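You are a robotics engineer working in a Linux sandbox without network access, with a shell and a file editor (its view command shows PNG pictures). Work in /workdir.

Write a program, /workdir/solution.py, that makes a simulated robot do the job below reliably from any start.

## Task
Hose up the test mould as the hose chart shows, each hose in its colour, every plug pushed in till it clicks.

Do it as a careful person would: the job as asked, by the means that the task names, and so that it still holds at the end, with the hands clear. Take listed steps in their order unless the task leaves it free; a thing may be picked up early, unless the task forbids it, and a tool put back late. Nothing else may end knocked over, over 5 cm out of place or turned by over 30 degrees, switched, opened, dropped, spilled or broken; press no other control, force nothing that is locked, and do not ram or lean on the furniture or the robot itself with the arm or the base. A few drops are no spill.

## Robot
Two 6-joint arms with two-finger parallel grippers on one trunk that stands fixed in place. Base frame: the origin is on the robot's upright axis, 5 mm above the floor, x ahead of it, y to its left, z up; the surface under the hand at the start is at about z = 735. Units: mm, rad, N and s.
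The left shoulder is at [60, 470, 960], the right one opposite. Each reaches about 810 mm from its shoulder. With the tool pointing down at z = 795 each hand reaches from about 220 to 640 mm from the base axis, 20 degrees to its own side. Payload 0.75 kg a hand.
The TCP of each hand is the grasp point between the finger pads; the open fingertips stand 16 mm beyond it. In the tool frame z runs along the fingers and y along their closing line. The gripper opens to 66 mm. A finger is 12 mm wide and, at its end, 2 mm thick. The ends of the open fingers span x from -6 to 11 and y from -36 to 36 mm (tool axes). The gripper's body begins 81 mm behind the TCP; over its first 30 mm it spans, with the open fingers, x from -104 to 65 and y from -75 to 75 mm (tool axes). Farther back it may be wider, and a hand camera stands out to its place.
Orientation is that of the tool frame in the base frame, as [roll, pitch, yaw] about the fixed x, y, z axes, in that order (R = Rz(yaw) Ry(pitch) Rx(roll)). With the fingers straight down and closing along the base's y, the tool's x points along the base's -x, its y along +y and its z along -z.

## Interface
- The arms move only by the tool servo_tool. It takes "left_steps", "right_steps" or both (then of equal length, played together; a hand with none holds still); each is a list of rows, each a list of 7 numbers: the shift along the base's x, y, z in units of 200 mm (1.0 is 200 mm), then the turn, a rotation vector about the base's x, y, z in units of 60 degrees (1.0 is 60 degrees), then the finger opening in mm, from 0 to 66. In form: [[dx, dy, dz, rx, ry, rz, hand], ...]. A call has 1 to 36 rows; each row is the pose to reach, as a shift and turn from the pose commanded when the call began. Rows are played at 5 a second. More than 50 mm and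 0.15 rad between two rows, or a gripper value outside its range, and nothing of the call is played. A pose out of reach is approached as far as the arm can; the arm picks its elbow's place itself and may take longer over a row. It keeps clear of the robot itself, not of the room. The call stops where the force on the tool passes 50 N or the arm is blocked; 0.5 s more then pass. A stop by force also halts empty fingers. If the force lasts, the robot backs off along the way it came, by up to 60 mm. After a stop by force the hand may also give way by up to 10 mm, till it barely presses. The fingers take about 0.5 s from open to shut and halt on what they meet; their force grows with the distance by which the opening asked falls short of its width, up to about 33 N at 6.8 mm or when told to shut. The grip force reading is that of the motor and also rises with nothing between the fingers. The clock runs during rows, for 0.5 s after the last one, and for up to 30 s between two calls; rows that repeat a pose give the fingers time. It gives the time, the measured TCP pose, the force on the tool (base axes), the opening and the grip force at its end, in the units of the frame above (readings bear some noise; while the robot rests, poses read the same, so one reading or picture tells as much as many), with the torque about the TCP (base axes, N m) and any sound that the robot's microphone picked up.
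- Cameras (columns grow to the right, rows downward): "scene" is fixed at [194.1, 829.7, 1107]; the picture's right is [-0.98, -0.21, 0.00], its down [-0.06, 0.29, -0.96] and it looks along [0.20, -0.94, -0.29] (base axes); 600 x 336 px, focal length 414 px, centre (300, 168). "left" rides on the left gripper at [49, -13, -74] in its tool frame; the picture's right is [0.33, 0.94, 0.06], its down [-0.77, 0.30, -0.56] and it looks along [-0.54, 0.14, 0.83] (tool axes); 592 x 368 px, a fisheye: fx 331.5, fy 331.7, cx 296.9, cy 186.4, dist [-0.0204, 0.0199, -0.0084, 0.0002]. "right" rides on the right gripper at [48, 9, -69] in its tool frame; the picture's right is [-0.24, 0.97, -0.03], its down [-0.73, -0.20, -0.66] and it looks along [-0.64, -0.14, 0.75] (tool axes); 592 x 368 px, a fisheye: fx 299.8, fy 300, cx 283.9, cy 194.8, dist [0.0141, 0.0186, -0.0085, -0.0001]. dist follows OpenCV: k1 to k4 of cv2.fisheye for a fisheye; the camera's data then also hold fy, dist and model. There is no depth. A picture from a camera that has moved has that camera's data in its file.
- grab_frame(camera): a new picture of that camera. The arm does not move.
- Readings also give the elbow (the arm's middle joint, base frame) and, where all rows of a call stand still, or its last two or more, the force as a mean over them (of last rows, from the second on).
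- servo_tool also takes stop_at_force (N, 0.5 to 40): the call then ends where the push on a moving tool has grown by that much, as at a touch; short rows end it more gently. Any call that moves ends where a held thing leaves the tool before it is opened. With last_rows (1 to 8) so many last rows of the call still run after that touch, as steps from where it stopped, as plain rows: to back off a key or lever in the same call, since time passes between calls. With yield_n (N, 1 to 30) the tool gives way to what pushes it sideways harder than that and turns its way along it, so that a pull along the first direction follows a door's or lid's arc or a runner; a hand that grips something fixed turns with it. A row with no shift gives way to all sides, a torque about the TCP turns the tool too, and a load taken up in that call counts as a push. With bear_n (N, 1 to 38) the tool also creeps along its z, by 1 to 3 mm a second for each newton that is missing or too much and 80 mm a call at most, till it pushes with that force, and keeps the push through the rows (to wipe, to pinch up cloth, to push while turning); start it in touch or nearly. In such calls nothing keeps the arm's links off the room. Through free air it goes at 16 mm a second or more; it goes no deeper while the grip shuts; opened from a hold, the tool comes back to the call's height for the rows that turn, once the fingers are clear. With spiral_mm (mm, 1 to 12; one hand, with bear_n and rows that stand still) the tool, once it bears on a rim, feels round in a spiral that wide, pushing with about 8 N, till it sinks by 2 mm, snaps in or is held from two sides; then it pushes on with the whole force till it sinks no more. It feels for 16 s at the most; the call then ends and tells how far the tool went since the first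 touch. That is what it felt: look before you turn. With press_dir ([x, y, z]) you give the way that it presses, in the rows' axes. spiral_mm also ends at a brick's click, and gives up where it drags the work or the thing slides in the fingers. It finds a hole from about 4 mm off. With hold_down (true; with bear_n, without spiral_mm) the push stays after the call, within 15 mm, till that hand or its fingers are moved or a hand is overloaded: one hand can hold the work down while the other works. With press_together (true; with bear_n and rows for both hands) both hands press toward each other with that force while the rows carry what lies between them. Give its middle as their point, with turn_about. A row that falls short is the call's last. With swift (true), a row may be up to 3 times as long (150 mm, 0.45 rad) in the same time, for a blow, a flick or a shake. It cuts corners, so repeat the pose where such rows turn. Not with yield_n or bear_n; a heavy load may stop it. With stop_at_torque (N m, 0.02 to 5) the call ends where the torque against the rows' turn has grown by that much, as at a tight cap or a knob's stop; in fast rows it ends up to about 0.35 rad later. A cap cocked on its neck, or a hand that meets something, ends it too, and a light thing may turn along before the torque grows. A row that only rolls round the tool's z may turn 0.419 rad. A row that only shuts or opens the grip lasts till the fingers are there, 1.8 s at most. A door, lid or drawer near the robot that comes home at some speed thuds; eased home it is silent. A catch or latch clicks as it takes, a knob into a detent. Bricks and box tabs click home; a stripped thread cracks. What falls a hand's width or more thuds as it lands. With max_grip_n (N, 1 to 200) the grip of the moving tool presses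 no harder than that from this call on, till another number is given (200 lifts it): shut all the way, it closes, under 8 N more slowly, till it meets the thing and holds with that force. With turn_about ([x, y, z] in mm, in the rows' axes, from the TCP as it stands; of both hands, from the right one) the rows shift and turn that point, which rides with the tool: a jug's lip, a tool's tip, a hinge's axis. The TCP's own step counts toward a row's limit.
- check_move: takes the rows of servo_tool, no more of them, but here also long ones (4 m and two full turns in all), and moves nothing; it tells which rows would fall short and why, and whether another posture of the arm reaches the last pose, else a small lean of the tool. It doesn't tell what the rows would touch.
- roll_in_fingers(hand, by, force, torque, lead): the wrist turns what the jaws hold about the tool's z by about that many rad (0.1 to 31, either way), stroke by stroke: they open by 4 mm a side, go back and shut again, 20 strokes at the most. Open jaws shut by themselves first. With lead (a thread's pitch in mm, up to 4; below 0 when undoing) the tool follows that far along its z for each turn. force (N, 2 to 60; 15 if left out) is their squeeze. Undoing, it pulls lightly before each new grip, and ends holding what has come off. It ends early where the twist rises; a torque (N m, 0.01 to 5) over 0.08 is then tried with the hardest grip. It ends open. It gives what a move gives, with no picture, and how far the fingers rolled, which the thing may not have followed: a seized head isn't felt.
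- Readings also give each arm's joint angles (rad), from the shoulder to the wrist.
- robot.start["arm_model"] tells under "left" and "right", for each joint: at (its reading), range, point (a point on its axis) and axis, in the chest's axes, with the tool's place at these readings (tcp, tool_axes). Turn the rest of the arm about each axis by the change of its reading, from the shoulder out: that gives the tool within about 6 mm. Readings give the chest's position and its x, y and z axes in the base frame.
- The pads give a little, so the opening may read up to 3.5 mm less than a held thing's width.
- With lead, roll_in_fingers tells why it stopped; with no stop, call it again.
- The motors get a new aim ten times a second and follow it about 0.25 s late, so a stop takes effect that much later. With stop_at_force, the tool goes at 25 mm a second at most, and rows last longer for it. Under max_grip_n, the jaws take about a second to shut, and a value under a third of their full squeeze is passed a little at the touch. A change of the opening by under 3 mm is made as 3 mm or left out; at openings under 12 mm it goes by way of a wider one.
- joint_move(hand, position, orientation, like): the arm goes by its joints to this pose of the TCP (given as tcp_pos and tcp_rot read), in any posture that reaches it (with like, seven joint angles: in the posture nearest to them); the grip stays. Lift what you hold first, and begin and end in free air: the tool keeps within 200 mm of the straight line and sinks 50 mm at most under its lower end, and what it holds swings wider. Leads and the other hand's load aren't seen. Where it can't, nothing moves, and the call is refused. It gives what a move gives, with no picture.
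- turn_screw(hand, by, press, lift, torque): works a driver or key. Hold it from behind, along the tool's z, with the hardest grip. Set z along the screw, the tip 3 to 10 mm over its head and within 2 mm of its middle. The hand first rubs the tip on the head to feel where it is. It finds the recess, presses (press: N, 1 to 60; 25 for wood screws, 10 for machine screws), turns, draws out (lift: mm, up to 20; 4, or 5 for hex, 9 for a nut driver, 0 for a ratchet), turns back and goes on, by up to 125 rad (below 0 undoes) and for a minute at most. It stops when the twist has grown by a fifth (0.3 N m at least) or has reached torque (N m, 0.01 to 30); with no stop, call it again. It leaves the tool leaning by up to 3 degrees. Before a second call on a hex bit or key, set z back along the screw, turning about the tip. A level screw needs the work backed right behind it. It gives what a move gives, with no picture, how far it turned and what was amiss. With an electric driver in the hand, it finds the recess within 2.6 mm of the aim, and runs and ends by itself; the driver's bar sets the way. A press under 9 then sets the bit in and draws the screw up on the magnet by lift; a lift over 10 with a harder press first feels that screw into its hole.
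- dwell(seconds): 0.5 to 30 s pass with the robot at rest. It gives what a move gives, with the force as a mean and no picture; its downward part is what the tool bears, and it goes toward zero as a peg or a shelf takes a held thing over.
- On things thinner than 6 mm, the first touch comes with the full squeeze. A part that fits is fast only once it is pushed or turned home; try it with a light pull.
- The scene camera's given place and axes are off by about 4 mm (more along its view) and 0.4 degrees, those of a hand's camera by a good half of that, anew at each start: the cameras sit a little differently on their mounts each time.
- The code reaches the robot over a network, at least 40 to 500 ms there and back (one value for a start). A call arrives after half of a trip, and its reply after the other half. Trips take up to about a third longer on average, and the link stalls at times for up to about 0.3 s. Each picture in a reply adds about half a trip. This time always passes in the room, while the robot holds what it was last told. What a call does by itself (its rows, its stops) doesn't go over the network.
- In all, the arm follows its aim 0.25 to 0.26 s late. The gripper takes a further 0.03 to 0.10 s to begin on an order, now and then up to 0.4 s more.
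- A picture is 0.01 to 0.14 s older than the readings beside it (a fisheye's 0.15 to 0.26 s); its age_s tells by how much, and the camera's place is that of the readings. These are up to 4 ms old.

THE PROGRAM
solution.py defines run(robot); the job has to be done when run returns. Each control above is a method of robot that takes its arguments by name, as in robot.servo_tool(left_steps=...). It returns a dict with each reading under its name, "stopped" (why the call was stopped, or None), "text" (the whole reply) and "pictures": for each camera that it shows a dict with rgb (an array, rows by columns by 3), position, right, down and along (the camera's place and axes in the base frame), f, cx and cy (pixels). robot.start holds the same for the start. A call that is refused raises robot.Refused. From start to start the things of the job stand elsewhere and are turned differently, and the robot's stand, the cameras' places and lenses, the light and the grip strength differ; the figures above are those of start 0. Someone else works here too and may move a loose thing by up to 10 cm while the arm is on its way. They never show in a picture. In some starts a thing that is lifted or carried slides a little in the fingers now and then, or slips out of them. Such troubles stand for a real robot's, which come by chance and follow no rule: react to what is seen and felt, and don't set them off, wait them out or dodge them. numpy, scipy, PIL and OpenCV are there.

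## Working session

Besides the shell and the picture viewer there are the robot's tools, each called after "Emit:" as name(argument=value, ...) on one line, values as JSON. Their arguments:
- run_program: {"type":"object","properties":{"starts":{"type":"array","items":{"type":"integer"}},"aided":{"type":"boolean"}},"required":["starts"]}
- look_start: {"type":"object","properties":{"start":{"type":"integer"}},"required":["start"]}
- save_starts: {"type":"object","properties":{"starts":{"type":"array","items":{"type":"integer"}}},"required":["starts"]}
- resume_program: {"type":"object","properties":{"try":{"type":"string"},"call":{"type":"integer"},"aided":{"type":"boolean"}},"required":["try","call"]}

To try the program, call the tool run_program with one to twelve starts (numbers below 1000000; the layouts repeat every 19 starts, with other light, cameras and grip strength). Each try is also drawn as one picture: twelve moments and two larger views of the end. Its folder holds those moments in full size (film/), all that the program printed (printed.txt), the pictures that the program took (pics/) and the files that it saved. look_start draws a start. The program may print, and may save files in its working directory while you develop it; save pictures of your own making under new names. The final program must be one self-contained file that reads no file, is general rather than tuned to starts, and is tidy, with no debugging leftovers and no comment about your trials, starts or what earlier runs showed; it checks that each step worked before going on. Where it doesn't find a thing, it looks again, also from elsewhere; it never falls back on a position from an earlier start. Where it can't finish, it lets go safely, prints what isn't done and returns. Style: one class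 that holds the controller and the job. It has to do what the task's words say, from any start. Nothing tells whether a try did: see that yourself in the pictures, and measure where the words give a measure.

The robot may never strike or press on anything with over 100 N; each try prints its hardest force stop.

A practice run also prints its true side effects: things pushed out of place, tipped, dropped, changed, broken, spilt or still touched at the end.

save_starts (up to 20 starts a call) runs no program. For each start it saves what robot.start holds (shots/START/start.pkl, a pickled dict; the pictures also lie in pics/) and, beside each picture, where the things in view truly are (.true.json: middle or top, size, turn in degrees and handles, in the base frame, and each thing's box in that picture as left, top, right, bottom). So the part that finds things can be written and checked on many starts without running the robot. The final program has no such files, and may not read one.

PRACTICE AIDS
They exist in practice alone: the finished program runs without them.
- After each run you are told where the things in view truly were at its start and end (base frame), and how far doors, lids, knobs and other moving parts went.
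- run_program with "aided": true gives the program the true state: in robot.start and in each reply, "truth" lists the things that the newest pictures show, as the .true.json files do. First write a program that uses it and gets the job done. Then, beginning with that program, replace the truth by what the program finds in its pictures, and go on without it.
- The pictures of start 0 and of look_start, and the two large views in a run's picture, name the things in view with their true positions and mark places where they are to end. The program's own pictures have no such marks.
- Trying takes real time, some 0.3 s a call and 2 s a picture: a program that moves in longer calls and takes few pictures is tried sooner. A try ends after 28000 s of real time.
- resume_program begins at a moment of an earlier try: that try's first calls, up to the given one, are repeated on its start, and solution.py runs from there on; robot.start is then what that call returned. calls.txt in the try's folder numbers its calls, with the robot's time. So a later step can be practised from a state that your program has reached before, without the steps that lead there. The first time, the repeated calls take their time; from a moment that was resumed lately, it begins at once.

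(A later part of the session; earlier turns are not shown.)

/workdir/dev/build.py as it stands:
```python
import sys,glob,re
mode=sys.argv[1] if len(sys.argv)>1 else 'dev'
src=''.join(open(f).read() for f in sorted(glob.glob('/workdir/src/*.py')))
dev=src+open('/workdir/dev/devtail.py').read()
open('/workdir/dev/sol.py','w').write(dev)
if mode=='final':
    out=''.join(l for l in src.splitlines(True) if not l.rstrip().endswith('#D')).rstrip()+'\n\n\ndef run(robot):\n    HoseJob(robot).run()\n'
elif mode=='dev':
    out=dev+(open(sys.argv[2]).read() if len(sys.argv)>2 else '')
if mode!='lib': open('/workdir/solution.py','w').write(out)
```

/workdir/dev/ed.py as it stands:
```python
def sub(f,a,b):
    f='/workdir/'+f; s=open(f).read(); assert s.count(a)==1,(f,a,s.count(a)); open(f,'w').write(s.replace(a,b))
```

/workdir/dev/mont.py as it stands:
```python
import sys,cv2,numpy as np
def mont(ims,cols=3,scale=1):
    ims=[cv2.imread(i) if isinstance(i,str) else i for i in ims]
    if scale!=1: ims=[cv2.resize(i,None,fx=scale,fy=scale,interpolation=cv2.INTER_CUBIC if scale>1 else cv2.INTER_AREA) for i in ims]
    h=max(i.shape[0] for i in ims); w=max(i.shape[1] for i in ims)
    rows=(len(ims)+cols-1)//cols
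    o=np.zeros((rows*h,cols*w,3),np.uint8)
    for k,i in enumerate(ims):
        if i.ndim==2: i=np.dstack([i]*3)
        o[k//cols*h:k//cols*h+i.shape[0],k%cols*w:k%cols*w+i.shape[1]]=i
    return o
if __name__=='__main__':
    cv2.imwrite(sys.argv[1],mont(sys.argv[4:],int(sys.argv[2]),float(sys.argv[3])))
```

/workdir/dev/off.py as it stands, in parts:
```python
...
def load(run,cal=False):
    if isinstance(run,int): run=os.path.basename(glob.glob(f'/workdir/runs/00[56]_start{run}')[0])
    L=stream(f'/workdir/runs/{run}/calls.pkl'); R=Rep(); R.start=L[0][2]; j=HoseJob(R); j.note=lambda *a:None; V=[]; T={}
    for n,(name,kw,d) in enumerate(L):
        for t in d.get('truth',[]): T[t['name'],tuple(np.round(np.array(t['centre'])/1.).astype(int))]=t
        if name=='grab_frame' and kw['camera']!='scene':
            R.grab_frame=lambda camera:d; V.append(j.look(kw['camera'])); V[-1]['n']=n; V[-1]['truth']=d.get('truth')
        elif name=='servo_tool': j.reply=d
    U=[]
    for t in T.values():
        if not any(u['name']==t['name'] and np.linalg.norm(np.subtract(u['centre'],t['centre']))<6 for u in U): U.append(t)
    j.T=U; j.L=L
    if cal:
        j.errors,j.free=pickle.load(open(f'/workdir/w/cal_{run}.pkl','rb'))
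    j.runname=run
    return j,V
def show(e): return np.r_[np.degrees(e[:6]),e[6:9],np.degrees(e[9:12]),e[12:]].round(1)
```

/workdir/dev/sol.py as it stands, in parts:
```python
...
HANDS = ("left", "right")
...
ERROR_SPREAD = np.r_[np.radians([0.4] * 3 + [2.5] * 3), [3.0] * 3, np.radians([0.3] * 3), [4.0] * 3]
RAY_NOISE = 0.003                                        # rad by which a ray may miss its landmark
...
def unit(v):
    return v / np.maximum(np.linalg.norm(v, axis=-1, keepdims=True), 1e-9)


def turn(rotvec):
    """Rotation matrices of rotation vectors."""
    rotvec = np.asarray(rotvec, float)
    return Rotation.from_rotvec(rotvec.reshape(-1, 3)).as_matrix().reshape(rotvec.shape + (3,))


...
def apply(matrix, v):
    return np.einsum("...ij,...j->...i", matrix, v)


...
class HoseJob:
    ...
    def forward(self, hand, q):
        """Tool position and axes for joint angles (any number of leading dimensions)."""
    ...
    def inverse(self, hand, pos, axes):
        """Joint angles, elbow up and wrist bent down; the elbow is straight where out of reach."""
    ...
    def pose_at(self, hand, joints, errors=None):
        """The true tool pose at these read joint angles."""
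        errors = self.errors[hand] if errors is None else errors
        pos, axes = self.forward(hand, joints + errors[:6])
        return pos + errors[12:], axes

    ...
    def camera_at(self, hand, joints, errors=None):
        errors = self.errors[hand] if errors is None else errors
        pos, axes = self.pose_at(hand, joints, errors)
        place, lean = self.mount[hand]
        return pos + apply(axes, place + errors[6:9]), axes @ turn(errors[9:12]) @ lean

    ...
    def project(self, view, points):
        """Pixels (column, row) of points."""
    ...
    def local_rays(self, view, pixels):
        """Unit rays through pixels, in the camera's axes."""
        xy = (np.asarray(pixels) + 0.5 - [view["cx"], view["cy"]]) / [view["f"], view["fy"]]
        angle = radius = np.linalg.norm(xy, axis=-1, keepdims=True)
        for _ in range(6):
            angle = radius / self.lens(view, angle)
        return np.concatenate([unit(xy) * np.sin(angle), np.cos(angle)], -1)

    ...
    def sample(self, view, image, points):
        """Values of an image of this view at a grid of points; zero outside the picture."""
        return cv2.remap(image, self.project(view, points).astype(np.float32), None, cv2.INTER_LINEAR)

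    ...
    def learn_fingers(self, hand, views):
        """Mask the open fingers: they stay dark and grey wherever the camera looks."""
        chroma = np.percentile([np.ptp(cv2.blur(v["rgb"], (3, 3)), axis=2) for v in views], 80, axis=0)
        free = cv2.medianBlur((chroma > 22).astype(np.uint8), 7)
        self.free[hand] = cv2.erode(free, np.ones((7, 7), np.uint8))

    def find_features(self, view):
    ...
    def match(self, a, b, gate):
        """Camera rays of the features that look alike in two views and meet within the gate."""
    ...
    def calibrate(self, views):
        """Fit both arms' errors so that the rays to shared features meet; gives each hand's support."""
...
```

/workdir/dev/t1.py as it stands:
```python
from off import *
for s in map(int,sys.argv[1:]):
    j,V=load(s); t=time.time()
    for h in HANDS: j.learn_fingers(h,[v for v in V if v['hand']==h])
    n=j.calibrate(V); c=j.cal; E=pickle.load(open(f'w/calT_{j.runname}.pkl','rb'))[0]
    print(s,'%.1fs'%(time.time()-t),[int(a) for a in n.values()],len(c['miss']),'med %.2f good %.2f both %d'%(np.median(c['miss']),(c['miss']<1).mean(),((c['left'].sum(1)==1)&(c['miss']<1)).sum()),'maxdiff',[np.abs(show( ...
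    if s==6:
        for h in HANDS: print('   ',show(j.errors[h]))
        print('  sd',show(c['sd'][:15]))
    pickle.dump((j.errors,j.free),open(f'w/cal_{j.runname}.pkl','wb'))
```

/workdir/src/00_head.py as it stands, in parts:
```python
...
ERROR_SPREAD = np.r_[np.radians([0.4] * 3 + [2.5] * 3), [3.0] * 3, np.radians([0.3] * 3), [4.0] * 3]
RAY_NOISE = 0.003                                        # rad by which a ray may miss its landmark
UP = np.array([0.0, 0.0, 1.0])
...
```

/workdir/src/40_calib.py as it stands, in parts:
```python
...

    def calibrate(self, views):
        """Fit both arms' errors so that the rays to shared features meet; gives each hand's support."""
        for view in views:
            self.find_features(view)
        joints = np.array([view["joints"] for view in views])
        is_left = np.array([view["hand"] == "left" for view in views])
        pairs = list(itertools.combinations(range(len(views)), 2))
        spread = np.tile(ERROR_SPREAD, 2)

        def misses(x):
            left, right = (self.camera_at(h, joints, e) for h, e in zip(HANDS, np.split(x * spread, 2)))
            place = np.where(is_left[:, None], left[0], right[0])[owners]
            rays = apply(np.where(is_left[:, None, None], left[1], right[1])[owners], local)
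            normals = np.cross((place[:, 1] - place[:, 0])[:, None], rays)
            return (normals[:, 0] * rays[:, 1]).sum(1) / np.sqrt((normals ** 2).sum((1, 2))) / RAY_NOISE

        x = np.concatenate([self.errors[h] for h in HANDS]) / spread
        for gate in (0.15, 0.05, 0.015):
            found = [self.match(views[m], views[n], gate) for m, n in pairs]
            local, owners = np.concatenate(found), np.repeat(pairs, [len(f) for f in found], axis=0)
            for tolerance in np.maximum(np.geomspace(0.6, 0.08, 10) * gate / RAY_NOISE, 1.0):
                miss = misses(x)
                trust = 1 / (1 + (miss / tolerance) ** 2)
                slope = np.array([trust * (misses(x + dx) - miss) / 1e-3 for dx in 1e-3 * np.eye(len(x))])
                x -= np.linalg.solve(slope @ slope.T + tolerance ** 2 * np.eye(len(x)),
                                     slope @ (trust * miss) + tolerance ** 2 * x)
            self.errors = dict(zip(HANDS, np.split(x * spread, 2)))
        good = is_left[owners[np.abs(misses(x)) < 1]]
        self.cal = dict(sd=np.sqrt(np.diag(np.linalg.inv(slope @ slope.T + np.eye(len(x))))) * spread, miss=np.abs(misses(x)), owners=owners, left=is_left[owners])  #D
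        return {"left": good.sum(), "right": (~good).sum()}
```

Emit:
run_program(starts=[0,6,13], aided=true)

```text
start 0: the program ran to its end; ended at 142 s after 107 calls; force stops 0; side effects: none; picture: runs/007_start0/film.png
truly, at the start (base frame, mm): blue water hose middle [262.0, 270.0, 740.0]; blue hose plug middle [372.0, 334.0, 744.0], turned -83.0 degrees; blue hose plug middle [383.0, 230.0, 744.0], turned -85.0 degrees; blue water hose middle [348.0, 134.0, 740.0]; blue hose plug middle [459.0, 213.0, 744.0], turned -69.0 degrees; blue hose plug middle [465.0, 67.0, 744.0], turned -104.0 degrees; yellow water hose middle [323.0, -63.0, 740.0]; yellow hose plug middle [430.0, 15.0, 744.0], turned -75.0 degrees; yellow hose plug middle [447.0, -120.0, 744.0], turned -88.0 degrees; red water hose middle [253.0, -252.0, 740.0]; red hose plug middle [299.0, -137.0, 744.0], turned -45.0 degrees; red hose plug middle [360.0, -189.0, 744.0], turned -36.0 degrees; red water hose middle [367.0, -412.0, 740.0]; red hose plug middle [458.0, -320.0, 744.0], turned -73.0 degrees; red hose plug middle [496.0, -429.0, 744.0], turned -70.0 degrees
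truly, at the end (base frame, mm): blue water hose middle [262.0, 270.0, 740.0]; blue hose plug middle [372.0, 334.0, 744.0], turned -83.0 degrees; blue hose plug middle [383.0, 230.0, 744.0], turned -85.0 degrees; blue water hose middle [348.0, 134.0, 740.0]; blue hose plug middle [459.0, 213.0, 744.0], turned -69.0 degrees; blue hose plug middle [465.0, 67.0, 744.0], turned -104.0 degrees; yellow water hose middle [323.0, -63.0, 740.0]; yellow hose plug middle [430.0, 15.0, 744.0], turned -75.0 degrees; yellow hose plug middle [447.0, -120.0, 744.0], turned -88.0 degrees; red water hose middle [253.0, -252.0, 740.0]; red hose plug middle [299.0, -137.0, 744.0], turned -45.0 degrees; red hose plug middle [360.0, -189.0, 744.0], turned -36.0 degrees; red water hose middle [367.0, -412.0, 740.0]; red hose plug middle [458.0, -320.0, 744.0], turned -73.0 degrees; red hose plug middle [496.0, -429.0, 744.0], turned -70.0 degrees

start 6: the program ran to its end; ended at 130 s after 107 calls; force stops 0; side effects: none; picture: runs/007_start6/film.png
truly, at the start (base frame, mm): blue water hose middle [369.0, 288.0, 752.0]; blue hose plug middle [488.0, 305.0, 755.0], turned -105.0 degrees; blue hose plug middle [475.0, 217.0, 755.0], turned -108.0 degrees; blue water hose middle [373.0, 115.0, 752.0]; blue hose plug middle [494.0, 174.0, 755.0], turned -89.0 degrees; blue hose plug middle [479.0, 32.0, 755.0], turned -104.0 degrees; yellow water hose middle [397.0, -37.0, 755.0]; yellow hose plug middle [523.0, -35.0, 756.0], turned -115.0 degrees; yellow hose plug middle [482.0, -126.0, 755.0], turned -114.0 degrees; red water hose middle [274.0, -65.0, 752.0]; red hose plug middle [409.0, -70.0, 755.0], turned -114.0 degrees; red hose plug middle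 [334.0, -182.0, 755.0], turned -128.0 degrees; red water hose middle [424.0, -428.0, 752.0]; red hose plug middle [474.0, -319.0, 755.0], turned -58.0 degrees; red hose plug middle [535.0, -374.0, 755.0], turned -36.0 degrees
truly, at the end (base frame, mm): blue water hose middle [369.0, 288.0, 752.0]; blue hose plug middle [488.0, 305.0, 755.0], turned -105.0 degrees; blue hose plug middle [475.0, 217.0, 755.0], turned -108.0 degrees; blue water hose middle [373.0, 115.0, 752.0]; blue hose plug middle [494.0, 174.0, 755.0], turned -89.0 degrees; blue hose plug middle [479.0, 32.0, 755.0], turned -104.0 degrees; yellow water hose middle [397.0, -37.0, 755.0]; yellow hose plug middle [523.0, -35.0, 756.0], turned -115.0 degrees; yellow hose plug middle [482.0, -126.0, 755.0], turned -114.0 degrees; red water hose middle [274.0, -65.0, 752.0]; red hose plug middle [409.0, -70.0, 755.0], turned -114.0 degrees; red hose plug middle [334.0, -182.0, 755.0], turned -128.0 degrees; red water hose middle [424.0, -428.0, 752.0]; red hose plug middle [474.0, -319.0, 755.0], turned -58.0 degrees; red hose plug middle [535.0, -374.0, 755.0], turned -36.0 degrees

start 13: the program ran to its end; ended at 140 s after 107 calls; force stops 0; side effects: none; picture: runs/007_start13/film.png
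truly, at the start (base frame, mm): blue water hose middle [457.0, 328.0, 753.0]; blue hose plug middle [567.0, 408.0, 756.0], turned -79.0 degrees; blue hose plug middle [573.0, 257.0, 756.0], turned -96.0 degrees; blue water hose middle [375.0, 121.0, 753.0]; blue hose plug middle [488.0, 176.0, 756.0], turned -87.0 degrees; blue hose plug middle [492.0, 76.0, 756.0], turned -87.0 degrees; yellow water hose middle [354.0, -101.0, 757.0]; yellow hose plug middle [487.0, -94.0, 757.0], turned -114.0 degrees; yellow hose plug middle [415.0, -224.0, 756.0], turned -130.0 degrees; red water hose middle [272.0, -27.0, 753.0]; red hose plug middle [377.0, -67.0, 756.0], turned -131.0 degrees; red hose plug middle [367.0, -90.0, 756.0], turned -105.0 degrees; red water hose middle [291.0, -434.0, 753.0]; red hose plug middle [397.0, -368.0, 756.0], turned -82.0 degrees; red hose plug middle [411.0, -467.0, 756.0], turned -82.0 degrees
truly, at the end (base frame, mm): blue water hose middle [457.0, 328.0, 753.0]; blue hose plug middle [567.0, 408.0, 756.0], turned -79.0 degrees; blue hose plug middle [573.0, 257.0, 756.0], turned -96.0 degrees; blue water hose middle [375.0, 121.0, 753.0]; blue hose plug middle [488.0, 176.0, 756.0], turned -87.0 degrees; blue hose plug middle [492.0, 76.0, 756.0], turned -87.0 degrees; yellow water hose middle [354.0, -101.0, 757.0]; yellow hose plug middle [487.0, -94.0, 757.0], turned -114.0 degrees; yellow hose plug middle [415.0, -224.0, 756.0], turned -130.0 degrees; red water hose middle [272.0, -27.0, 753.0]; red hose plug middle [377.0, -67.0, 756.0], turned -131.0 degrees; red hose plug middle [367.0, -90.0, 756.0], turned -105.0 degrees; red water hose middle [291.0, -434.0, 753.0]; red hose plug middle [397.0, -368.0, 756.0], turned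 -82.0 degrees; red hose plug middle [411.0, -467.0, 756.0], turned -82.0 degrees
```

```bash
cd /workdir && cat > dev/t4.py <<'EOF'
from off import *
for s in sys.argv[1:]:
    for k in (0,1):
        j,V=load('007_start'+s); 
        for h in HANDS: j.learn_fingers(h,[v for v in V if v['hand']==h])
        if k==0:
            D=[]
            for a,b in zip(V[::2],V[1::2]):
                g=[cv2.cvtColor(v['rgb'],cv2.COLOR_RGB2GRAY) for v in (a,b)]
                p=cv2.goodFeaturesToTrack(g[0],60,.05,8,mask=cv2.erode(j.free[a['hand']],np.ones((25,25)))); q=cv2.calcOpticalFlowPyrLK(*g,p,None)[0]
                D.append(np.median(np.linalg.norm(q-p,axis=-1)))
            print(np.round(D,1))
        V=V[k::2]; n=j.calibrate(V); c=j.cal
        print(s,k,[int(a) for a in n.values()],len(c['miss']),'med %.2f %.2f'%(np.median(c['miss'][c['left'].all(1)]),np.median(c['miss'][~c['left'].any(1)])))
        for h in HANDS: print('   ',show(j.errors[h]))
        if k: pickle.dump((j.errors,j.free),open(f'w/cal_{j.runname}.pkl','wb'))
EOF
python3 dev/t4.py 0 6 13
```

```text
[0.4 0.6 0.1 2.3 1.5 0.6 0.1 1.6 1.4 0.2 1.1 0.1 4.5 0.3 0.5 0.4 0.1 1.3 0.1 0.4 1.8 0.9 0.7 0.2 0.2 0.2]
0 0 [1839, 3065] 3869 med 0.90 0.41
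    [ 0.5 -0.8  0.2 -2.9  2.5  3.4 -1.2 -1.3  2.3 -0.2  0.1 -0.  -1.7 -0.6 -5.8]
    [ 0.2  0.4 -0.2  0.7  0.9  2.5 -7.4 -0.2  4.3  0.5  0.3  0.   1.7  0.6  5.8]
0 1 [2100, 2950] 3861 med 0.74 0.39
    [ 0.5 -0.6  0.5 -2.8  2.3  3.3 -0.5 -1.7  2.  -0.1 -0.  -0.  -1.3  0.9 -4.3]
    [ 0.3  0.3 -0.1  0.8  1.   2.5 -7.4  0.   3.8  0.5  0.2  0.   1.3 -0.9  4.3]
[0.1 0.4 0.3 1.5 0.1 0.2 0.2 0.1 1.8 2.4 0.4 0.4 0.7 0.3 1.5 0.7 2.  0.3 1.1 0.3 0.6 1.6 0.2 0.5 0.6 1.1]
6 0 [2198, 1182] 3048 med 0.74 0.92
    [ 0.5  0.3 -0.7 -3.3  2.8 -0.1  4.5  0.6 -2.  -0.  -0.  -0.  -7.2  2.  -2.7]
    [-0.7  0.4 -1.   1.6  4.6 -1.8  2.   5.1  9.9  0.6 -0.4 -0.1  7.2 -2.   2.7]
6 1 [2247, 1189] 3145 med 0.73 1.04
    [ 0.3  0.1 -0.7 -3.3  2.9 -0.1  3.9  0.8 -2.  -0.1 -0.1 -0.  -5.9  1.1 -6.2]
    [-0.7  0.8 -1.3  1.1  4.1 -2.1 -1.3  4.  10.6  0.6  0.  -0.1  5.9 -1.1  6.2]
[0.3 0.2 0.2 2.  0.2 0.9 1.7 0.2 0.7 0.1 0.6 0.7 1.4 0.1 0.2 0.2 0.3 1.5 0.3 0.1 0.2 1.3 0.2 0.6 0.4 0.6]
13 0 [2787, 2403] 3506 med 0.54 0.54
    [ 0.6  0.3  0.6 -1.4 -0.9 -2.3  1.8 -0.2  2.1 -0.1  0.1  0.  -4.2  0.3 -0.1]
    [-0.   0.9 -0.3  0.2  3.1  1.1 -0.1 -1.  -0.8  0.2 -0.1  0.   4.2 -0.3  0.1]
13 1 [2945, 2517] 3552 med 0.37 0.44
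    [ 0.6  0.3  0.1 -1.3 -0.5 -2.3  0.8  0.8  2.6 -0.3 -0.   0.  -4.4  0.2  0.4]
    [-0.1  0.3  0.1  0.1  2.8  1.1 -0.  -0.3  0.3  0.3 -0.1  0.   4.4 -0.2 -0.4]
```

```bash
cd /workdir && cat > dev/t5.py <<'EOF'
from off import *
s,h=sys.argv[1:3]
j,V=load('007_start'+s,True); V=[v for v in V[1::2] if v['hand']==h]
for v in V:
    j.find_features(v); k=v['n']-1
    while j.L[k][0]!='servo_tool': k-=1
    rows=np.array(j.L[k][1][h+'_steps']); p,R=j.forward(h,v['joints']); a=rows[max(-len(rows),-5)]; b=rows[-1]
    q=j.inverse(h,p+200*(a-b)[:3],turn(a[3:6]*np.pi/3)@turn(b[3:6]*np.pi/3).T@R); v['dir']=v['joints']-q
    z=lambda q:j.forward(h,q)[0][2]+(j.forward(h,q)[1]@[10,0,-90])[2]
    v['g']=-np.array([(z(v['joints']+d)-z(v['joints']))/1e-3 for d in 1e-3*np.eye(6)])
pairs = list(itertools.combinations(range(len(V)), 2))
found = [j.match(V[m], V[n], .06) for m, n in pairs]
local, owners = np.concatenate(found), np.repeat(pairs, [len(f) for f in found], axis=0)
joints=np.array([v['joints'] for v in V]); spread=np.r_[ERROR_SPREAD,np.tile(np.radians([.05,.05,.05,.5,.5,.5]),len(V))]
def misses(x):
    e=x*spread; place,axes=j.camera_at(h,joints+e[15:].reshape(-1,6),e[:15]); place=place[owners]; rays=apply(axes[owners],local)
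    normals = np.cross((place[:, 1] - place[:, 0])[:, None], rays)
    return (normals[:, 0] * rays[:, 1]).sum(1) / np.sqrt((normals ** 2).sum((1, 2))) / RAY_NOISE
x=np.r_[j.errors[h][:6],np.zeros(9+6*len(V))]/spread
for tol in np.maximum(np.geomspace(8,.3,30),1):
    miss = misses(x); trust = 1 / (1 + (miss / tol) ** 2)
    slope = np.array([trust * (misses(x + dx) - miss) / 1e-3 for dx in 1e-3 * np.eye(len(x))])
    x -= np.linalg.solve(slope @ slope.T + tol * np.eye(len(x)), slope @ (trust * miss) + tol * x)
m=abs(misses(x)); e=x*spread; print(s,h,np.median(m).round(2),show(e[:15]))
for i,v in enumerate(V): print((m[(owners==i).any(1)]<1).sum(),np.degrees(e[15+6*i:21+6*i]).round(1),'q',v['joints'][3:].round(1),'dir',v['dir'][3:].round(2),'g',v['g'][3:].round())
EOF
python3 dev/t5.py 6 right; python3 dev/t5.py 0 left;  python3 dev/t5.py 6 left
```

```text
6 right 0.39 [-0.   0.2 -0.2  1.5  3.4 -1.2 -4.4  3.7  1.3  0.  -0.1 -0.1 -0.   0.  -0. ]
30 [-0.   0.   0.   0.7  0.3  0.2] q [0.  1.8 0.1] dir [0.05 0.11 0.21] g [ -4. -55.   0.]
69 [ 0.  -0.  -0.   0.2  0.4  0.1] q [0.2 1.8 0.6] dir [0.09 0.01 0.22] g [-27. -48.   0.]
73 [ 0.  -0.  -0.  -0.4 -0.1 -0.3] q [0.3 2.  0.6] dir [0.08 0.11 0.  ] g [-38. -39.  -1.]
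278 [-0.  -0.  -0.  -0.6 -0.3 -0. ] q [ 0.2  1.6 -0.1] dir [-0.04 -0.17 -0.28] g [-19. -14.  -2.]
193 [ 0.   0.   0.  -0.1  0.  -0.3] q [0.3 1.5 0.5] dir [ 0.04 -0.05  0.26] g [-34.  -8.  -2.]
240 [ 0.1  0.1  0.1  0.5  0.6 -0.6] q [ 0.1  1.7 -0.2] dir [-0.08  0.08 -0.3 ] g [-12. -25.  -2.]
229 [-0.  -0.  -0.  -0.3 -0.4  0.6] q [0.1 1.2 0.9] dir [-0.02 -0.09  0.3 ] g [-22.   2.  -1.]
168 [ 0.  -0.  -0.   1.   0.9 -0.3] q [-0.1  1.9  0.3] dir [-0.12  0.21 -0.26] g [  7. -33.   2.]
98 [-0.  -0.  -0.  -0.1 -0.7  0.1] q [-0.   1.6 -0.3] dir [ 0.06 -0.19 -0.43] g [  4. -28.  -0.]
135 [-0.   0.   0.  -0.3 -0.4  0. ] q [0.2 1.4 0.6] dir [ 0.07 -0.08  0.24] g [-27. -14.  -1.]
25 [-0.   0.   0.   0.3  0.3  0.5] q [ 0.   1.3 -0. ] dir [-0.08  0.01 -0.16] g [ -1. -38.  -0.]
24 [-0.   0.   0.  -0.3 -0.   0.1] q [0.1 1.4 0.3] dir [0.04 0.07 0.18] g [-12. -37.   0.]
28 [-0.   0.   0.  -0.7 -0.3 -0.2] q [0.2 1.7 0.6] dir [0.07 0.17 0.1 ] g [-32. -24.  -1.]
0 left 0.6 [-0.   0.3 -1.3 -3.4  3.1  3.2 -0.6 -1.3  2.7  0.   0.2 -0.   0.   0.   0. ]
21 [ 0.   0.   0.  -0.3  0.  -0.5] q [0.  1.8 0.1] dir [-0.07  0.09 -0.25] g [ -5. -56.  -0.]
151 [-0.  -0.  -0.   0.1  0.2 -0.2] q [0.2 1.8 0.5] dir [0.08 0.01 0.22] g [-27. -48.   0.]
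237 [ 0.  -0.  -0.   0.2 -0.1 -0.1] q [0.4 2.  0.6] dir [0.08 0.13 0.02] g [-38. -39.  -1.]
186 [ 0.   0.   0.   0.3 -0.2 -0.1] q [0.1 1.3 0.4] dir [-0.12 -0.36 -0.04] g [-15.  13.  -2.]
164 [-0.  -0.  -0.  -0.1 -0.2  0.3] q [0.2 1.4 1.2] dir [0.04 0.02 0.24] g [-30.  16.  -2.]
211 [-0.1 -0.1 -0.  -0.3 -0.3  0.7] q [0.2 1.7 0.2] dir [-0.05  0.08 -0.28] g [-21. -21.  -2.]
206 [ 0.   0.   0.   0.3 -0.1 -0.3] q [0.  1.2 1.5] dir [-0.05 -0.05  0.31] g [-14.  14.  -1.]
228 [-0.1  0.1  0.  -1.   0.3  1.3] q [0.  2.1 0.9] dir [-0.04  0.39 -0.23] g [-11. -33.   2.]
150 [ 0.  -0.  -0.   0.1 -0.2 -0.1] q [0.1 1.6 0.2] dir [ 0.03 -0.18 -0.41] g [-14. -41.  -0.]
228 [ 0.   0.   0.   0.1  0.3 -0.1] q [0.  0.9 1.2] dir [-0.06 -0.16  0.32] g [-12.  13.  -2.]
34 [ 0.   0.   0.   0.2  0.1 -0.4] q [ 0.   1.4 -0. ] dir [-0.08  0.1  -0.31] g [ -2. -40.  -0.]
155 [-0.  -0.  -0.   0.2  0.7 -0.4] q [0.1 1.5 0.3] dir [0.03 0.07 0.18] g [-12. -36.   0.]
195 [ 0.1  0.   0.   0.1 -0.3  0.1] q [0.2 1.8 0.6] dir [0.07 0.2  0.11] g [-31. -25.  -1.]
6 left 0.45 [-0.  -0.1 -0.3 -3.4  2.  -0.5  3.5  1.3 -1.4 -0.2  0.1 -0.   0.  -0.   0. ]
24 [-0.  -0.  -0.  -0.3 -0.4 -0.2] q [0.  1.9 0. ] dir [-0.08  0.12 -0.26] g [ -4. -56.  -0.]
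103 [-0.   0.   0.  -0.2 -0.1 -0.1] q [0.2 1.8 0.5] dir [ 0.08 -0.    0.23] g [-26. -49.   0.]
247 [ 0.  -0.  -0.  -0.2  0.1 -0. ] q [0.3 2.  0.5] dir [0.08 0.1  0.  ] g [-37. -40.  -1.]
182 [ 0.  -0.  -0.   0.3  0.1 -0.1] q [0.1 1.1 0.5] dir [-0.08 -0.32  0.02] g [-19.  32.  -3.]
164 [-0.   0.   0.   0.2  0.  -0.1] q [0.3 0.9 1.3] dir [ 0.04 -0.06  0.23] g [-37.  46.  -5.]
219 [-0.  -0.  -0.  -0.1  0.2  0.5] q [0.3 1.4 0.5] dir [-0.06  0.16 -0.25] g [-33.   9.  -3.]
205 [ 0.   0.   0.   0.1 -0.1 -0.1] q [0.  1.1 1.6] dir [-0.07 -0.01  0.32] g [-12.  31.  -3.]
294 [-0.   0.   0.  -0.1  0.2  0.5] q [0.  1.8 1. ] dir [-0.03  0.26 -0.24] g [-12. -11.   0.]
149 [ 0.  -0.  -0.   0.1 -0.3 -0.1] q [0.2 1.7 0.7] dir [ 0.11  0.03 -0.21] g [-28. -32.  -0.]
199 [-0.   0.  -0.   0.  -0.1 -0.2] q [0.  1.1 1.4] dir [-0.1  -0.2   0.33] g [-11.  15.  -2.]
38 [ 0.  -0.  -0.   0.2 -0.1 -0.1] q [ 0.   1.4 -0.1] dir [-0.09  0.09 -0.34] g [ -2. -40.  -0.]
135 [-0.  -0.  -0.  -0.1  0.1 -0. ] q [0.1 1.4 0.3] dir [0.03 0.05 0.18] g [-12. -36.   0.]
181 [ 0.   0.   0.  -0.1  0.2  0. ] q [0.2 1.7 0.5] dir [0.08 0.18 0.1 ] g [-31. -26.  -1.]
```

```bash
cd /workdir && python3 - <<'EOF'
s=open('src/40_calib.py').read()
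s=s[:s.index("    def calibrate(self")]+'''    def calibrate(self, views):
        """Fit the arms' errors and each view's wrist play so that the rays to shared features meet.

        Gives the number of features that bear out each view."""
        for view in views:
            self.find_features(view)
        joints = np.array([view.setdefault("read", view["joints"]) for view in views])
        is_left = np.array([view["hand"] == "left" for view in views])
        pairs = list(itertools.combinations(range(len(views)), 2))
        spread = np.r_[ERROR_SPREAD, ERROR_SPREAD, np.full(3 * len(views), WRIST_PLAY)]

        def unpack(x):
            left, right, play = np.split(x * spread, [15, 30])
            return dict(left=left, right=right), joints + np.pad(play.reshape(-1, 3), ((0, 0), (3, 0)))

        def misses(x):
            errors, played = unpack(x)
            left, right = (self.camera_at(h, played, errors[h]) for h in HANDS)
            place = np.where(is_left[:, None], left[0], right[0])[owners]
            rays = apply(np.where(is_left[:, None, None], left[1], right[1])[owners], local)
            normals = np.cross((place[:, 1] - place[:, 0])[:, None], rays)
            return (normals[:, 0] * rays[:, 1]).sum(1) / np.sqrt((normals ** 2).sum((1, 2))) / RAY_NOISE

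        x = np.r_[self.errors["left"], self.errors["right"], np.zeros(3 * len(views))] / spread
        for gate in (0.15, 0.06, 0.02):
            found = [self.match(views[m], views[n], gate) for m, n in pairs]
            local, owners = np.concatenate(found), np.repeat(pairs, [len(f) for f in found], axis=0)
            for tolerance in np.maximum(np.geomspace(0.6, 0.06, 10) * gate / RAY_NOISE, 1.0):
                miss = misses(x)
                trust = 1 / (1 + (miss / tolerance) ** 2)
                slope = np.array([trust * (misses(x + dx) - miss) / 1e-3 for dx in 1e-3 * np.eye(len(x))])
                x -= np.linalg.solve(slope @ slope.T + tolerance ** 2 * np.eye(len(x)),
                                     slope @ (trust * miss) + tolerance ** 2 * x)
            self.errors, played = unpack(x)
            for view, q in zip(views, played):
                view["joints"] = q
        self.cal = dict(sd=np.sqrt(np.diag(np.linalg.inv(slope @ slope.T + np.eye(len(x))))) * spread, miss=np.abs(misses(x)), owners=owners, left=is_left[owners])  #D
        return np.bincount(owners[np.abs(misses(x)) < 1].ravel(), minlength=len(views))

'''
open('src/40_calib.py','w').write(s)
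import sys; sys.path.insert(0,'dev'); from ed import sub
sub('src/00_head.py',"RAY_NOISE =","WRIST_PLAY = np.radians(0.4)                             # by which a wrist joint sits anew in each pose\nRAY_NOISE =")
sub('dev/t1.py',"pickle.dump((j.errors,j.free)","pickle.dump((j.errors,j.free,[v['joints'] for v in V])")
sub('dev/t1.py',"[int(a) for a in n.values()]","np.sort(n)[[0,1,2,13]]")
sub('dev/off.py',"        j.errors,j.free=pickle.load(open(f'/workdir/w/cal_{run}.pkl','rb'))","        j.errors,j.free,Q=pickle.load(open(f'/workdir/w/cal_{run}.pkl','rb'))\n        for v,q in zip(V,Q): v['read']=v['joints']; v['joints']=q")
EOF
python3 dev/build.py lib; (python3 dev/t1.py 0 1 2 3 4 5 6 7 8 9 > w/c1.txt & python3 dev/t1.py 10 11 12 13 14 15 16 17 18 > w/c2.txt; wait; cat w/c1.txt w/c2.txt)
```

```text
0 6.9s [ 38  45  61 230] 4226 med 0.51 good 0.69 both 460 maxdiff [(0.7), (4.4), (0.6), (3.6)]
1 6.8s [ 22  33  47 168] 3176 med 0.63 good 0.62 both 383 maxdiff [(0.2), (0.9), (0.5), (0.9)]
2 7.4s [ 38  41  47 264] 4665 med 0.49 good 0.67 both 477 maxdiff [(0.3), (3.9), (0.5), (1.2)]
3 6.9s [ 20  26  36 180] 3267 med 0.45 good 0.70 both 698 maxdiff [(0.2), (0.9), (0.2), (1.7)]
4 7.1s [ 40  53  65 259] 4798 med 0.48 good 0.69 both 529 maxdiff [(0.5), (3.0), (0.5), (0.5)]
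5 7.5s [ 28  46  85 294] 4357 med 0.37 good 0.76 both 726 maxdiff [(0.3), (0.7), (0.2), (1.6)]
6 6.9s [ 28  36  48 177] 3348 med 0.47 good 0.69 both 257 maxdiff [(0.5), (0.4), (0.9), (5.9)]
    [ 0.3  1.  -0.4 -3.5  2.2 -0.3  4.4  1.3 -1.5 -0.3  0.1 -0.  -2.7  1.5  1. ]
    [-0.2  0.5 -0.1  1.5  3.1 -1.4 -4.5  3.2  3.   0.1 -0.1 -0.1  2.7 -1.5 -1. ]
  sd [0.2 0.2 0.2 0.2 0.3 0.3 0.5 0.6 0.9 0.2 0.2 0.3 3.4 3.  3.2]
7 7.5s [ 32  37  62 264] 4708 med 0.42 good 0.73 both 657 maxdiff [(0.4), (1.8), (0.3), (1.3)]
8 6.3s [ 14  26  32 197] 3265 med 0.44 good 0.70 both 448 maxdiff [(0.3), (0.8), (0.4), (1.7)]
9 6.4s [ 22  32  41 193] 3590 med 0.49 good 0.67 both 390 maxdiff [(1.2), (3.2), (0.6), (0.7)]
10 7.1s [ 23  34  54 213] 3974 med 0.46 good 0.70 both 585 maxdiff [(0.1), (0.7), (0.2), (1.0)]
11 7.0s [ 25  45  45 234] 3895 med 0.45 good 0.69 both 494 maxdiff [(0.3), (2.2), (0.4), (2.7)]
12 7.0s [ 46  49  66 275] 4195 med 0.40 good 0.71 both 655 maxdiff [(0.2), (0.9), (0.5), (1.4)]
13 6.2s [ 31  37  40 203] 3603 med 0.41 good 0.75 both 632 maxdiff [(0.7), (3.1), (0.6), (1.5)]
14 7.5s [ 36  56  79 303] 4976 med 0.47 good 0.69 both 594 maxdiff [(0.6), (3.0), (0.6), (4.9)]
15 5.9s [ 36  50  64 149] 2803 med 0.46 good 0.69 both 228 maxdiff [(0.6), (2.4), (0.5), (2.9)]
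16 7.7s [ 45  72  93 296] 4476 med 0.41 good 0.73 both 476 maxdiff [(0.5), (0.6), (0.1), (1.1)]
17 6.9s [ 39  39  69 187] 3637 med 0.47 good 0.68 both 385 maxdiff [(0.4), (2.5), (0.3), (0.4)]
18 7.1s [ 36  38  43 200] 3931 med 0.48 good 0.66 both 499 maxdiff [(0.6), (2.4), (0.6), (1.9)]
```

```bash
cd /workdir && cat > dev/t6.py <<'EOF'
from off import *
ims=[]
for s in (0,2,6,7,10,11):
    j,V=load(s,True); E=pickle.load(open(f'w/calT_{j.runname}.pkl','rb'))[0]
    if s!=6: j.errors=E
    for h in HANDS:
        W=[v for v in V if v['hand']==h]; im=np.median([v['rgb'] for v in W],axis=0).astype(np.uint8)[...,::-1]; v=W[0]
        p,R=j.pose_at(h,v['joints'])
        for y in (-33,33):
            uv=j.project(v,p+np.array([[-6,y,16],[6,y,16],[0,y,0]])@R.T); c=uv[0].round().astype(int)
            cr=cv2.resize(im[c[1]-20:c[1]+40,c[0]-30:c[0]+30],None,fx=4,fy=4,interpolation=cv2.INTER_CUBIC); cr=(255*(cr/255.)**.6).astype(np.uint8)
            for a in uv: cv2.circle(cr,tuple(((a-c+[30.5,20.5])*4).astype(int).tolist()),2,(0,0,255),-1)
            ims.append(cr)
cv2.imwrite('w/a.png',mont(ims,8))
EOF
python3 dev/t6.py
```

```text
(no output)
```

View /workdir/w/a.png

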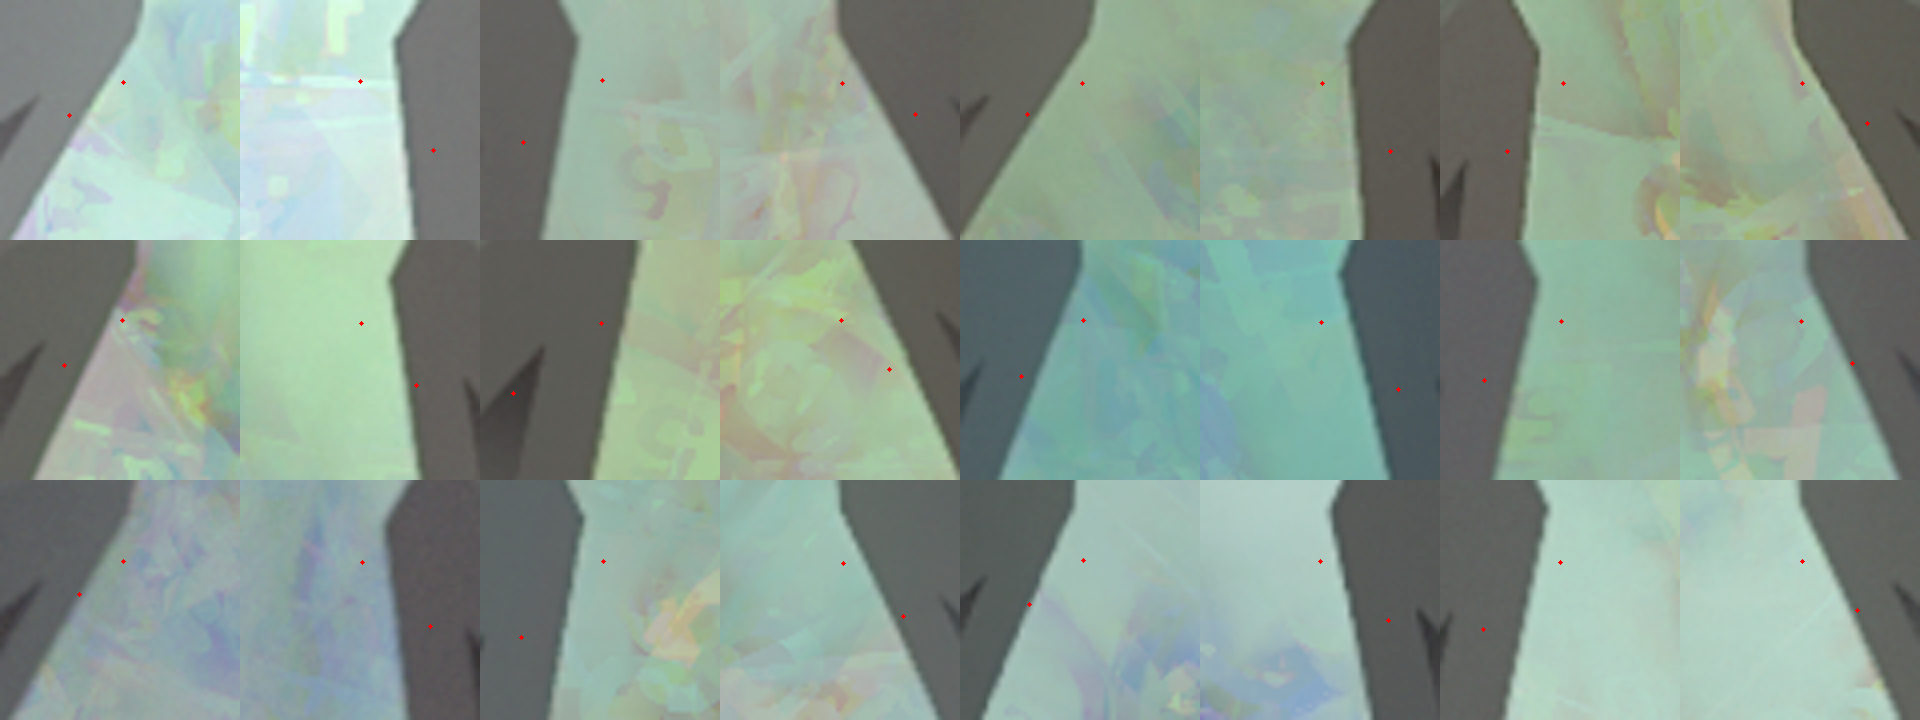

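```bash
cd /workdir && cat > dev/t6.py <<'EOF'
from off import *
ims=[]; D=[]
for s in range(19):
    j,V=load(s,True); E=pickle.load(open(f'w/calT_{j.runname}.pkl','rb'))[0]
    for h in HANDS:
        W=[v for v in V if v['hand']==h]; v=W[0]; im=np.median([v['rgb'] for v in W],axis=0).astype(np.float32)
        p,R=j.pose_at(h,v['joints']); P=[]
        for y in (-33,33):
            c=j.project(v,p+R@[6,y,18]).round().astype(int); o=c-40
            cr=cv2.resize(im[o[1]:o[1]+80,o[0]:o[0]+80],None,fx=4,fy=4,interpolation=cv2.INTER_CUBIC); g=cr[...,1]
            m=(g<(np.percentile(g,10)+np.percentile(g,70))/2).astype(np.uint8); cs=max(cv2.findContours(m,0,1)[0],key=len); pl=cv2.approxPolyDP(cs,5,True)[:,0]; pl=pl[(pl>8).all(1)&(pl<311).all(1)]
            pl=pl[np.argsort(pl[:,1])]; P.append((pl+.5)/4-.5+o)
            if s<2:
                cr=cr[...,::-1].clip(0,255).astype(np.uint8).copy()
                for a in pl: cv2.circle(cr,tuple(a.tolist()),3,(0,0,255),-1)
                ims.append(cr)
        if all(len(a)==2 for a in P): D.append((s,h,j.local_rays(v,np.vstack(P)),j.mount[h],j.errors[h],E[h]))
print(len(D)); pickle.dump(D,open('w/tips.pkl','wb'))
def pts(x): return np.array([[x[0],-x[1],x[2]],[x[3],-x[4],x[5]],[x[0],x[1],x[2]],[x[3],x[4],x[5]]])
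for name,get in (('stated',lambda d:np.zeros(15)),('play',lambda d:d[4]),('tracks',lambda d:d[5])):
    f=lambda x:np.concatenate([(unit(pts(x)-d[3][0]-get(d)[6:9])-d[2]@(turn(get(d)[9:12])@d[3][1]).T).ravel() for d in D])*100
    r=least_squares(f,[6,33,16,-6,33,16],loss='soft_l1'); print(name,r.x,np.sqrt((r.fun**2).mean()),np.median(abs(r.fun)))
X=pts(r.x)
for d in D:
    q=least_squares(lambda c:(unit(X-d[3][0]-c)-d[2]@(turn(d[5][9:12])@d[3][1]).T).ravel()*100,[0,0,0.]); print(d[0],d[1][0],q.x.round(1),d[5][6:9].round(1),d[4][6:9].round(1),abs(q.fun).max().round(1))
EOF
python3 dev/t6.py
```

```text
1
stated [ 9.36 39.38 26.88  0.22 37.35 22.98] 0.016198910362462213 0.008244700807227834
play [ -1.62  43.78  38.14 -11.9   41.6   34.03] 0.019115963503270824 0.0033440201124806945
tracks [ 8.38 33.07 15.51  0.5  31.51 12.64] 0.05100426108085614 0.035714501598638204
0 r [-7.8 -0.5  4. ] [-7.8 -0.5  4. ] [-6.9  1.3  0.4] 0.1
```

```bash
cd /workdir && sed -i 's/^print(len(D));/cv2.imwrite("w\/a.png",mont(ims,4)); print(len(D));/; s/approxPolyDP(cs,5,True)/approxPolyDP(cs,3,True)/' dev/t6.py && python3 dev/t6.py | head -4
```

```text
0Traceback (most recent call last):
  File "/workdir/dev/t6.py", line 22, in <module>
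    r=least_squares(f,[6,33,16,-6,33,16],loss='soft_l1'); print(name,r.x,np.sqrt((r.fun**2).mean()),np.median(abs(r.fun)))
    return func(*args, **kwargs)
    vector_fun = VectorFunction(
        fun_wrapped,
    ...<6 lines>...
        workers=workers
    )
    self._update_fun()
    ~~~~~~~~~~~~~~~~^^
    self.f = self.fun_wrapped(xp_copy(self.x))
             ~~~~~~~~~~~~~~~~^^^^^^^^^^^^^^^^^
    return np.atleast_1d(self.fun(x))
                         ~~~~~~~~^^^
    return self.f(x, *self.args, **self.kwargs)
           ~~~~~~^^^^^^^^^^^^^^^^^^^^^^^^^^^^^^
  File "/workdir/dev/t6.py", line 21, in <lambda>
    f=lambda x:np.concatenate([(unit(pts(x)-d[3][0]-get(d)[6:9])-d[2]@(turn(get(d)[9:12])@d[3][1]).T).ravel() for d in D])*100
               ~~~~~~~~~~~~~~^^^^^^^^^^^^^^^^^^^^^^^^^^^^^^^^^^^^^^^^^^^^^^^^^^^^^^^^^^^^^^^^^^^^^^^^^^^^^^^^^^^^^^^^^^^^^
ValueError: need at least one array to concatenate
```

View /workdir/w/a.png

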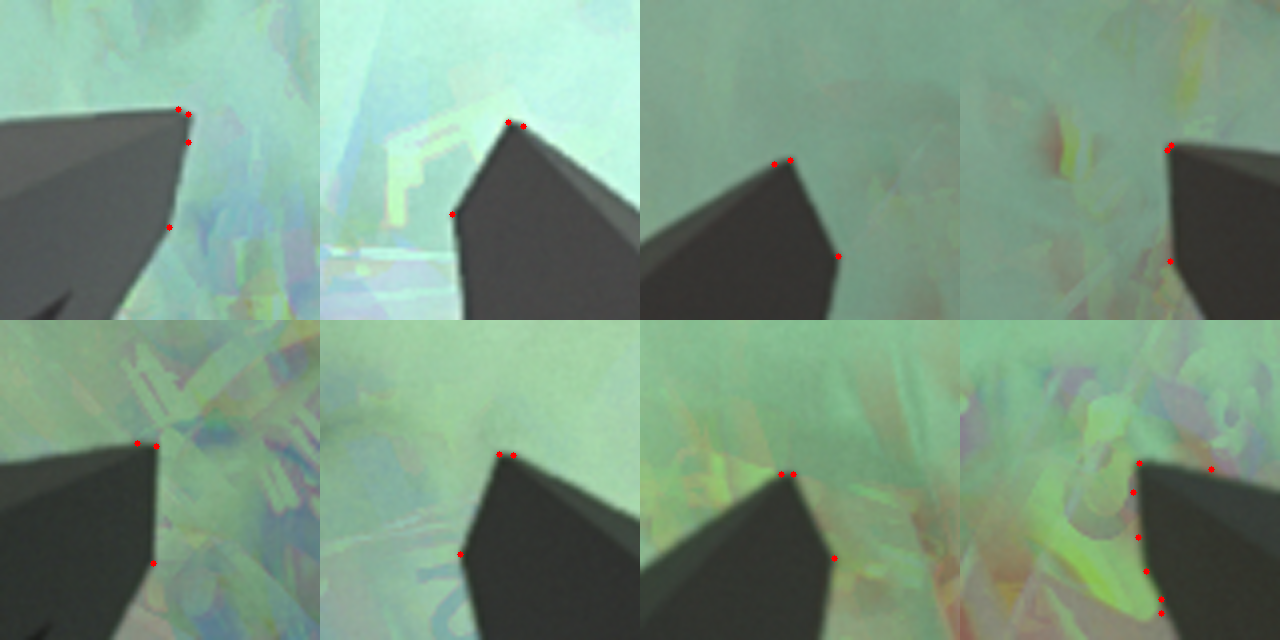

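```bash
cd /workdir && cat > dev/t6.py <<'EOF'
from off import *
ims=[]; D=[]
for s in range(19):
    j,V=load(s,True); E=pickle.load(open(f'w/calT_{j.runname}.pkl','rb'))[0]; E2=j.errors; j.errors={h:np.zeros(15) for h in HANDS}
    for h in HANDS:
        W=[v for v in V if v['hand']==h]; v=W[0]; im=np.median([v['rgb'][...,1] for v in W],axis=0).astype(np.float32)
        p,R=j.pose_at(h,v['joints']); P=[]
        for side in (-1,1):
            x,y=np.mgrid[-8:26:.1,20:48:.1]; G=p+np.dstack([x,side*y,16+0*x])@R.T; g=j.sample(v,im,G)
            k=np.argmax(np.where(g<np.percentile(g,[5,70])@[.65,.35],x-.6*y,-99)); P.append(j.project(v,G.reshape(-1,3)[k]))
        D.append((s,h,j.local_rays(v,np.vstack(P)),j.mount[h],E2[h],E[h]))
def pts(x): return np.array([[x[0],-x[1],x[2]],[x[0],x[1],x[2]]])
for name,get in (('stated',lambda d:np.zeros(15)),('play',lambda d:d[4]),('tracks',lambda d:d[5])):
    f=lambda x:np.concatenate([(unit(pts(x)-d[3][0]-get(d)[6:9])-d[2]@(turn(get(d)[9:12])@d[3][1]).T).ravel() for d in D])*100
    r=least_squares(f,[6,33,16],loss='soft_l1'); print(name,r.x,np.sqrt((r.fun**2).mean()),np.median(abs(r.fun)))
X=pts(r.x)
for d in D:
    q=least_squares(lambda c:(unit(X-d[3][0]-c)-d[2]@(turn(d[5][9:12])@d[3][1]).T).ravel()*100,[0,0,0.]); print(d[0],d[1][0],q.x.round(1),(d[5][6:9]-q.x).round(1),(d[4][6:9]-q.x).round(1),abs(q.fun).max().round(1))
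EOF
python3 dev/t6.py
```

```text
stated [ 8.52 33.55 16.41] 2.1920398188586794 0.9222419795395065
play [ 6.82 34.5  18.96] 1.8486476052858412 0.480831412172579
tracks [ 7.46 34.01 17.77] 1.9662215724490446 0.21227558356090026
0 l [-1.  -2.3  0.9] [ 0.3  0.6 -0.5] [0.7 1.2 3.9] 0.1
0 r [-7.7 -0.2  4.1] [-0.1 -0.3 -0.1] [ 0.7  1.5 -3.8] 0.0
1 l [-1.6  1.7  1.6] [0.5 0.2 0.7] [ 1.4 -0.3  0.7] 0.0
1 r [ 0.1  1.2 -1.5] [-0.2  0.5  0. ] [ 0.3  0.4 -0.9] 0.1
2 l [ 0.1  2.8 -4.7] [-0. -0.  0.] [-0.4  0.4  3.9] 0.0
2 r [ 0.4 -1.6 -0.3] [-0.1 -0.6 -0.4] [-0.2  0.6 -1.5] 0.1
3 l [-1.5 -1.  -1. ] [-0.2  0.3  0.4] [ 0.7 -0.1  0.2] 0.1
3 r [-11.7  -7.9  14.3] [  9.6   7.6 -12. ] [  8.8   7.7 -10.3] 4.5
4 l [-0.  -2.1  2.2] [-0.2  0.5  0.2] [-0.2  0.5 -2.8] 0.1
4 r [-4.8  0.6  2.2] [-0.   0.4 -0.6] [-0.1  0.2 -0.2] 0.0
5 l [0.1 0.6 2.2] [ 0.4  0.3 -1.1] [-0.3 -0.1 -0.9] 0.1
5 r [ 0.6 -0.1 -2.8] [0.1 0.4 0.4] [-1.4 -0.7  1.5] 0.2
6 l [ 3.4  0.5 -1.9] [1.1 0.4 0.7] [1.  0.8 0.4] 0.1
6 r [-3.9  0.2 -5.3] [-6.2  8.9  5.7] [-0.6  3.   8.3] 0.1
7 l [-2.7  1.2  3.8] [ 0.1 -0.   0.3] [-0.6  0.8 -1.5] 0.0
7 r [-2.  -1.2  1.5] [ 0.5  0.1 -1.4] [-0.8  1.3 -1. ] 0.2
8 l [2.2 0.1 0.4] [-0.4  0.2 -0.2] [-0.4  0.3  0.6] 0.1
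8 r [-1.5 -0.2 -3.4] [ 0.2 -0.4  0.2] [-0.2  1.3  0.5] 0.0
9 l [ 3.6 -1.1 -1.2] [-1.  -0.2  0.5] [-0.4 -1.2  3.8] 0.1
9 r [ 2.7  1.  -0.7] [-0.3 -0.2 -0.1] [-0.5  0.5 -0.8] 0.1
10 l [-1.  -1.3 -3.7] [ 0.1 -0.3 -0.6] [-0.3 -1.  -0.9] 0.0
10 r [-3.   0.4  4.6] [-0.1 -0.1  0.4] [ 0.4  0.6 -0.7] 0.1
11 l [-0.5  1.  -5.3] [ 0.4 -0.8  0.8] [-0.6  0.1  3. ] 0.1
11 r [-0.5 -0.5 -2.3] [-0.1  0.   1.7] [ 0.   0.2 -0.9] 0.1
12 l [ 0.7  1.6 -2.1] [-0.2  0.6  0.9] [0.7 0.5 0.6] 0.0
12 r [-0.9  2.7 -3.1] [-0.  -0.2  0.6] [ 0.  -0.1  1.9] 0.0
13 l [1.1 0.8 2.7] [-0.2 -0.1  0.7] [-0.6  0.2 -2.3] 0.2
13 r [-0.   0.9  0.6] [ 0.5 -0.8  0.2] [-0.3 -0.3 -1.3] 0.0
14 l [ 1.2 -2.6  2. ] [-0.1  0.2 -0. ] [ 0.6  0.3 -3. ] 0.0
14 r [ 1.   1.2 -1.3] [ 0.5  0.5 -0.7] [-1.2  0.1  4.1] 0.1
15 l [ 1.6 -0.   0.6] [-0.7  0.9 -1.4] [-0.6  0.5  1. ] 0.1
15 r [-0.3  1.7 -1. ] [-0.3 -0.1  0.6] [-0.5  0.2 -2.3] 0.2
16 l [-1.4  0.1  3.1] [ 0.1  0.7 -0.4] [ 0.8  0.6 -0.6] 0.0
16 r [-13.9  -6.3  11.4] [13.5  5.5 -7.5] [13.3  5.9 -8.6] 8.1
17 l [-0.2 -1.9  0.6] [0.1 0.8 0.7] [ 0.6  0.3 -1.8] 0.1
17 r [-1.  -3.3  3.7] [ 0.3  1.2 -1.7] [-0.1  1.6 -1.3] 0.1
18 l [ 3. -1. -2.] [-0.4  0.6  0.3] [-0.5  1.4  2.7] 0.0
18 r [-2.   0.8  0.5] [-1.  -0.2 -0.6] [ 0.6  0.8 -2.5] 0.2
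```

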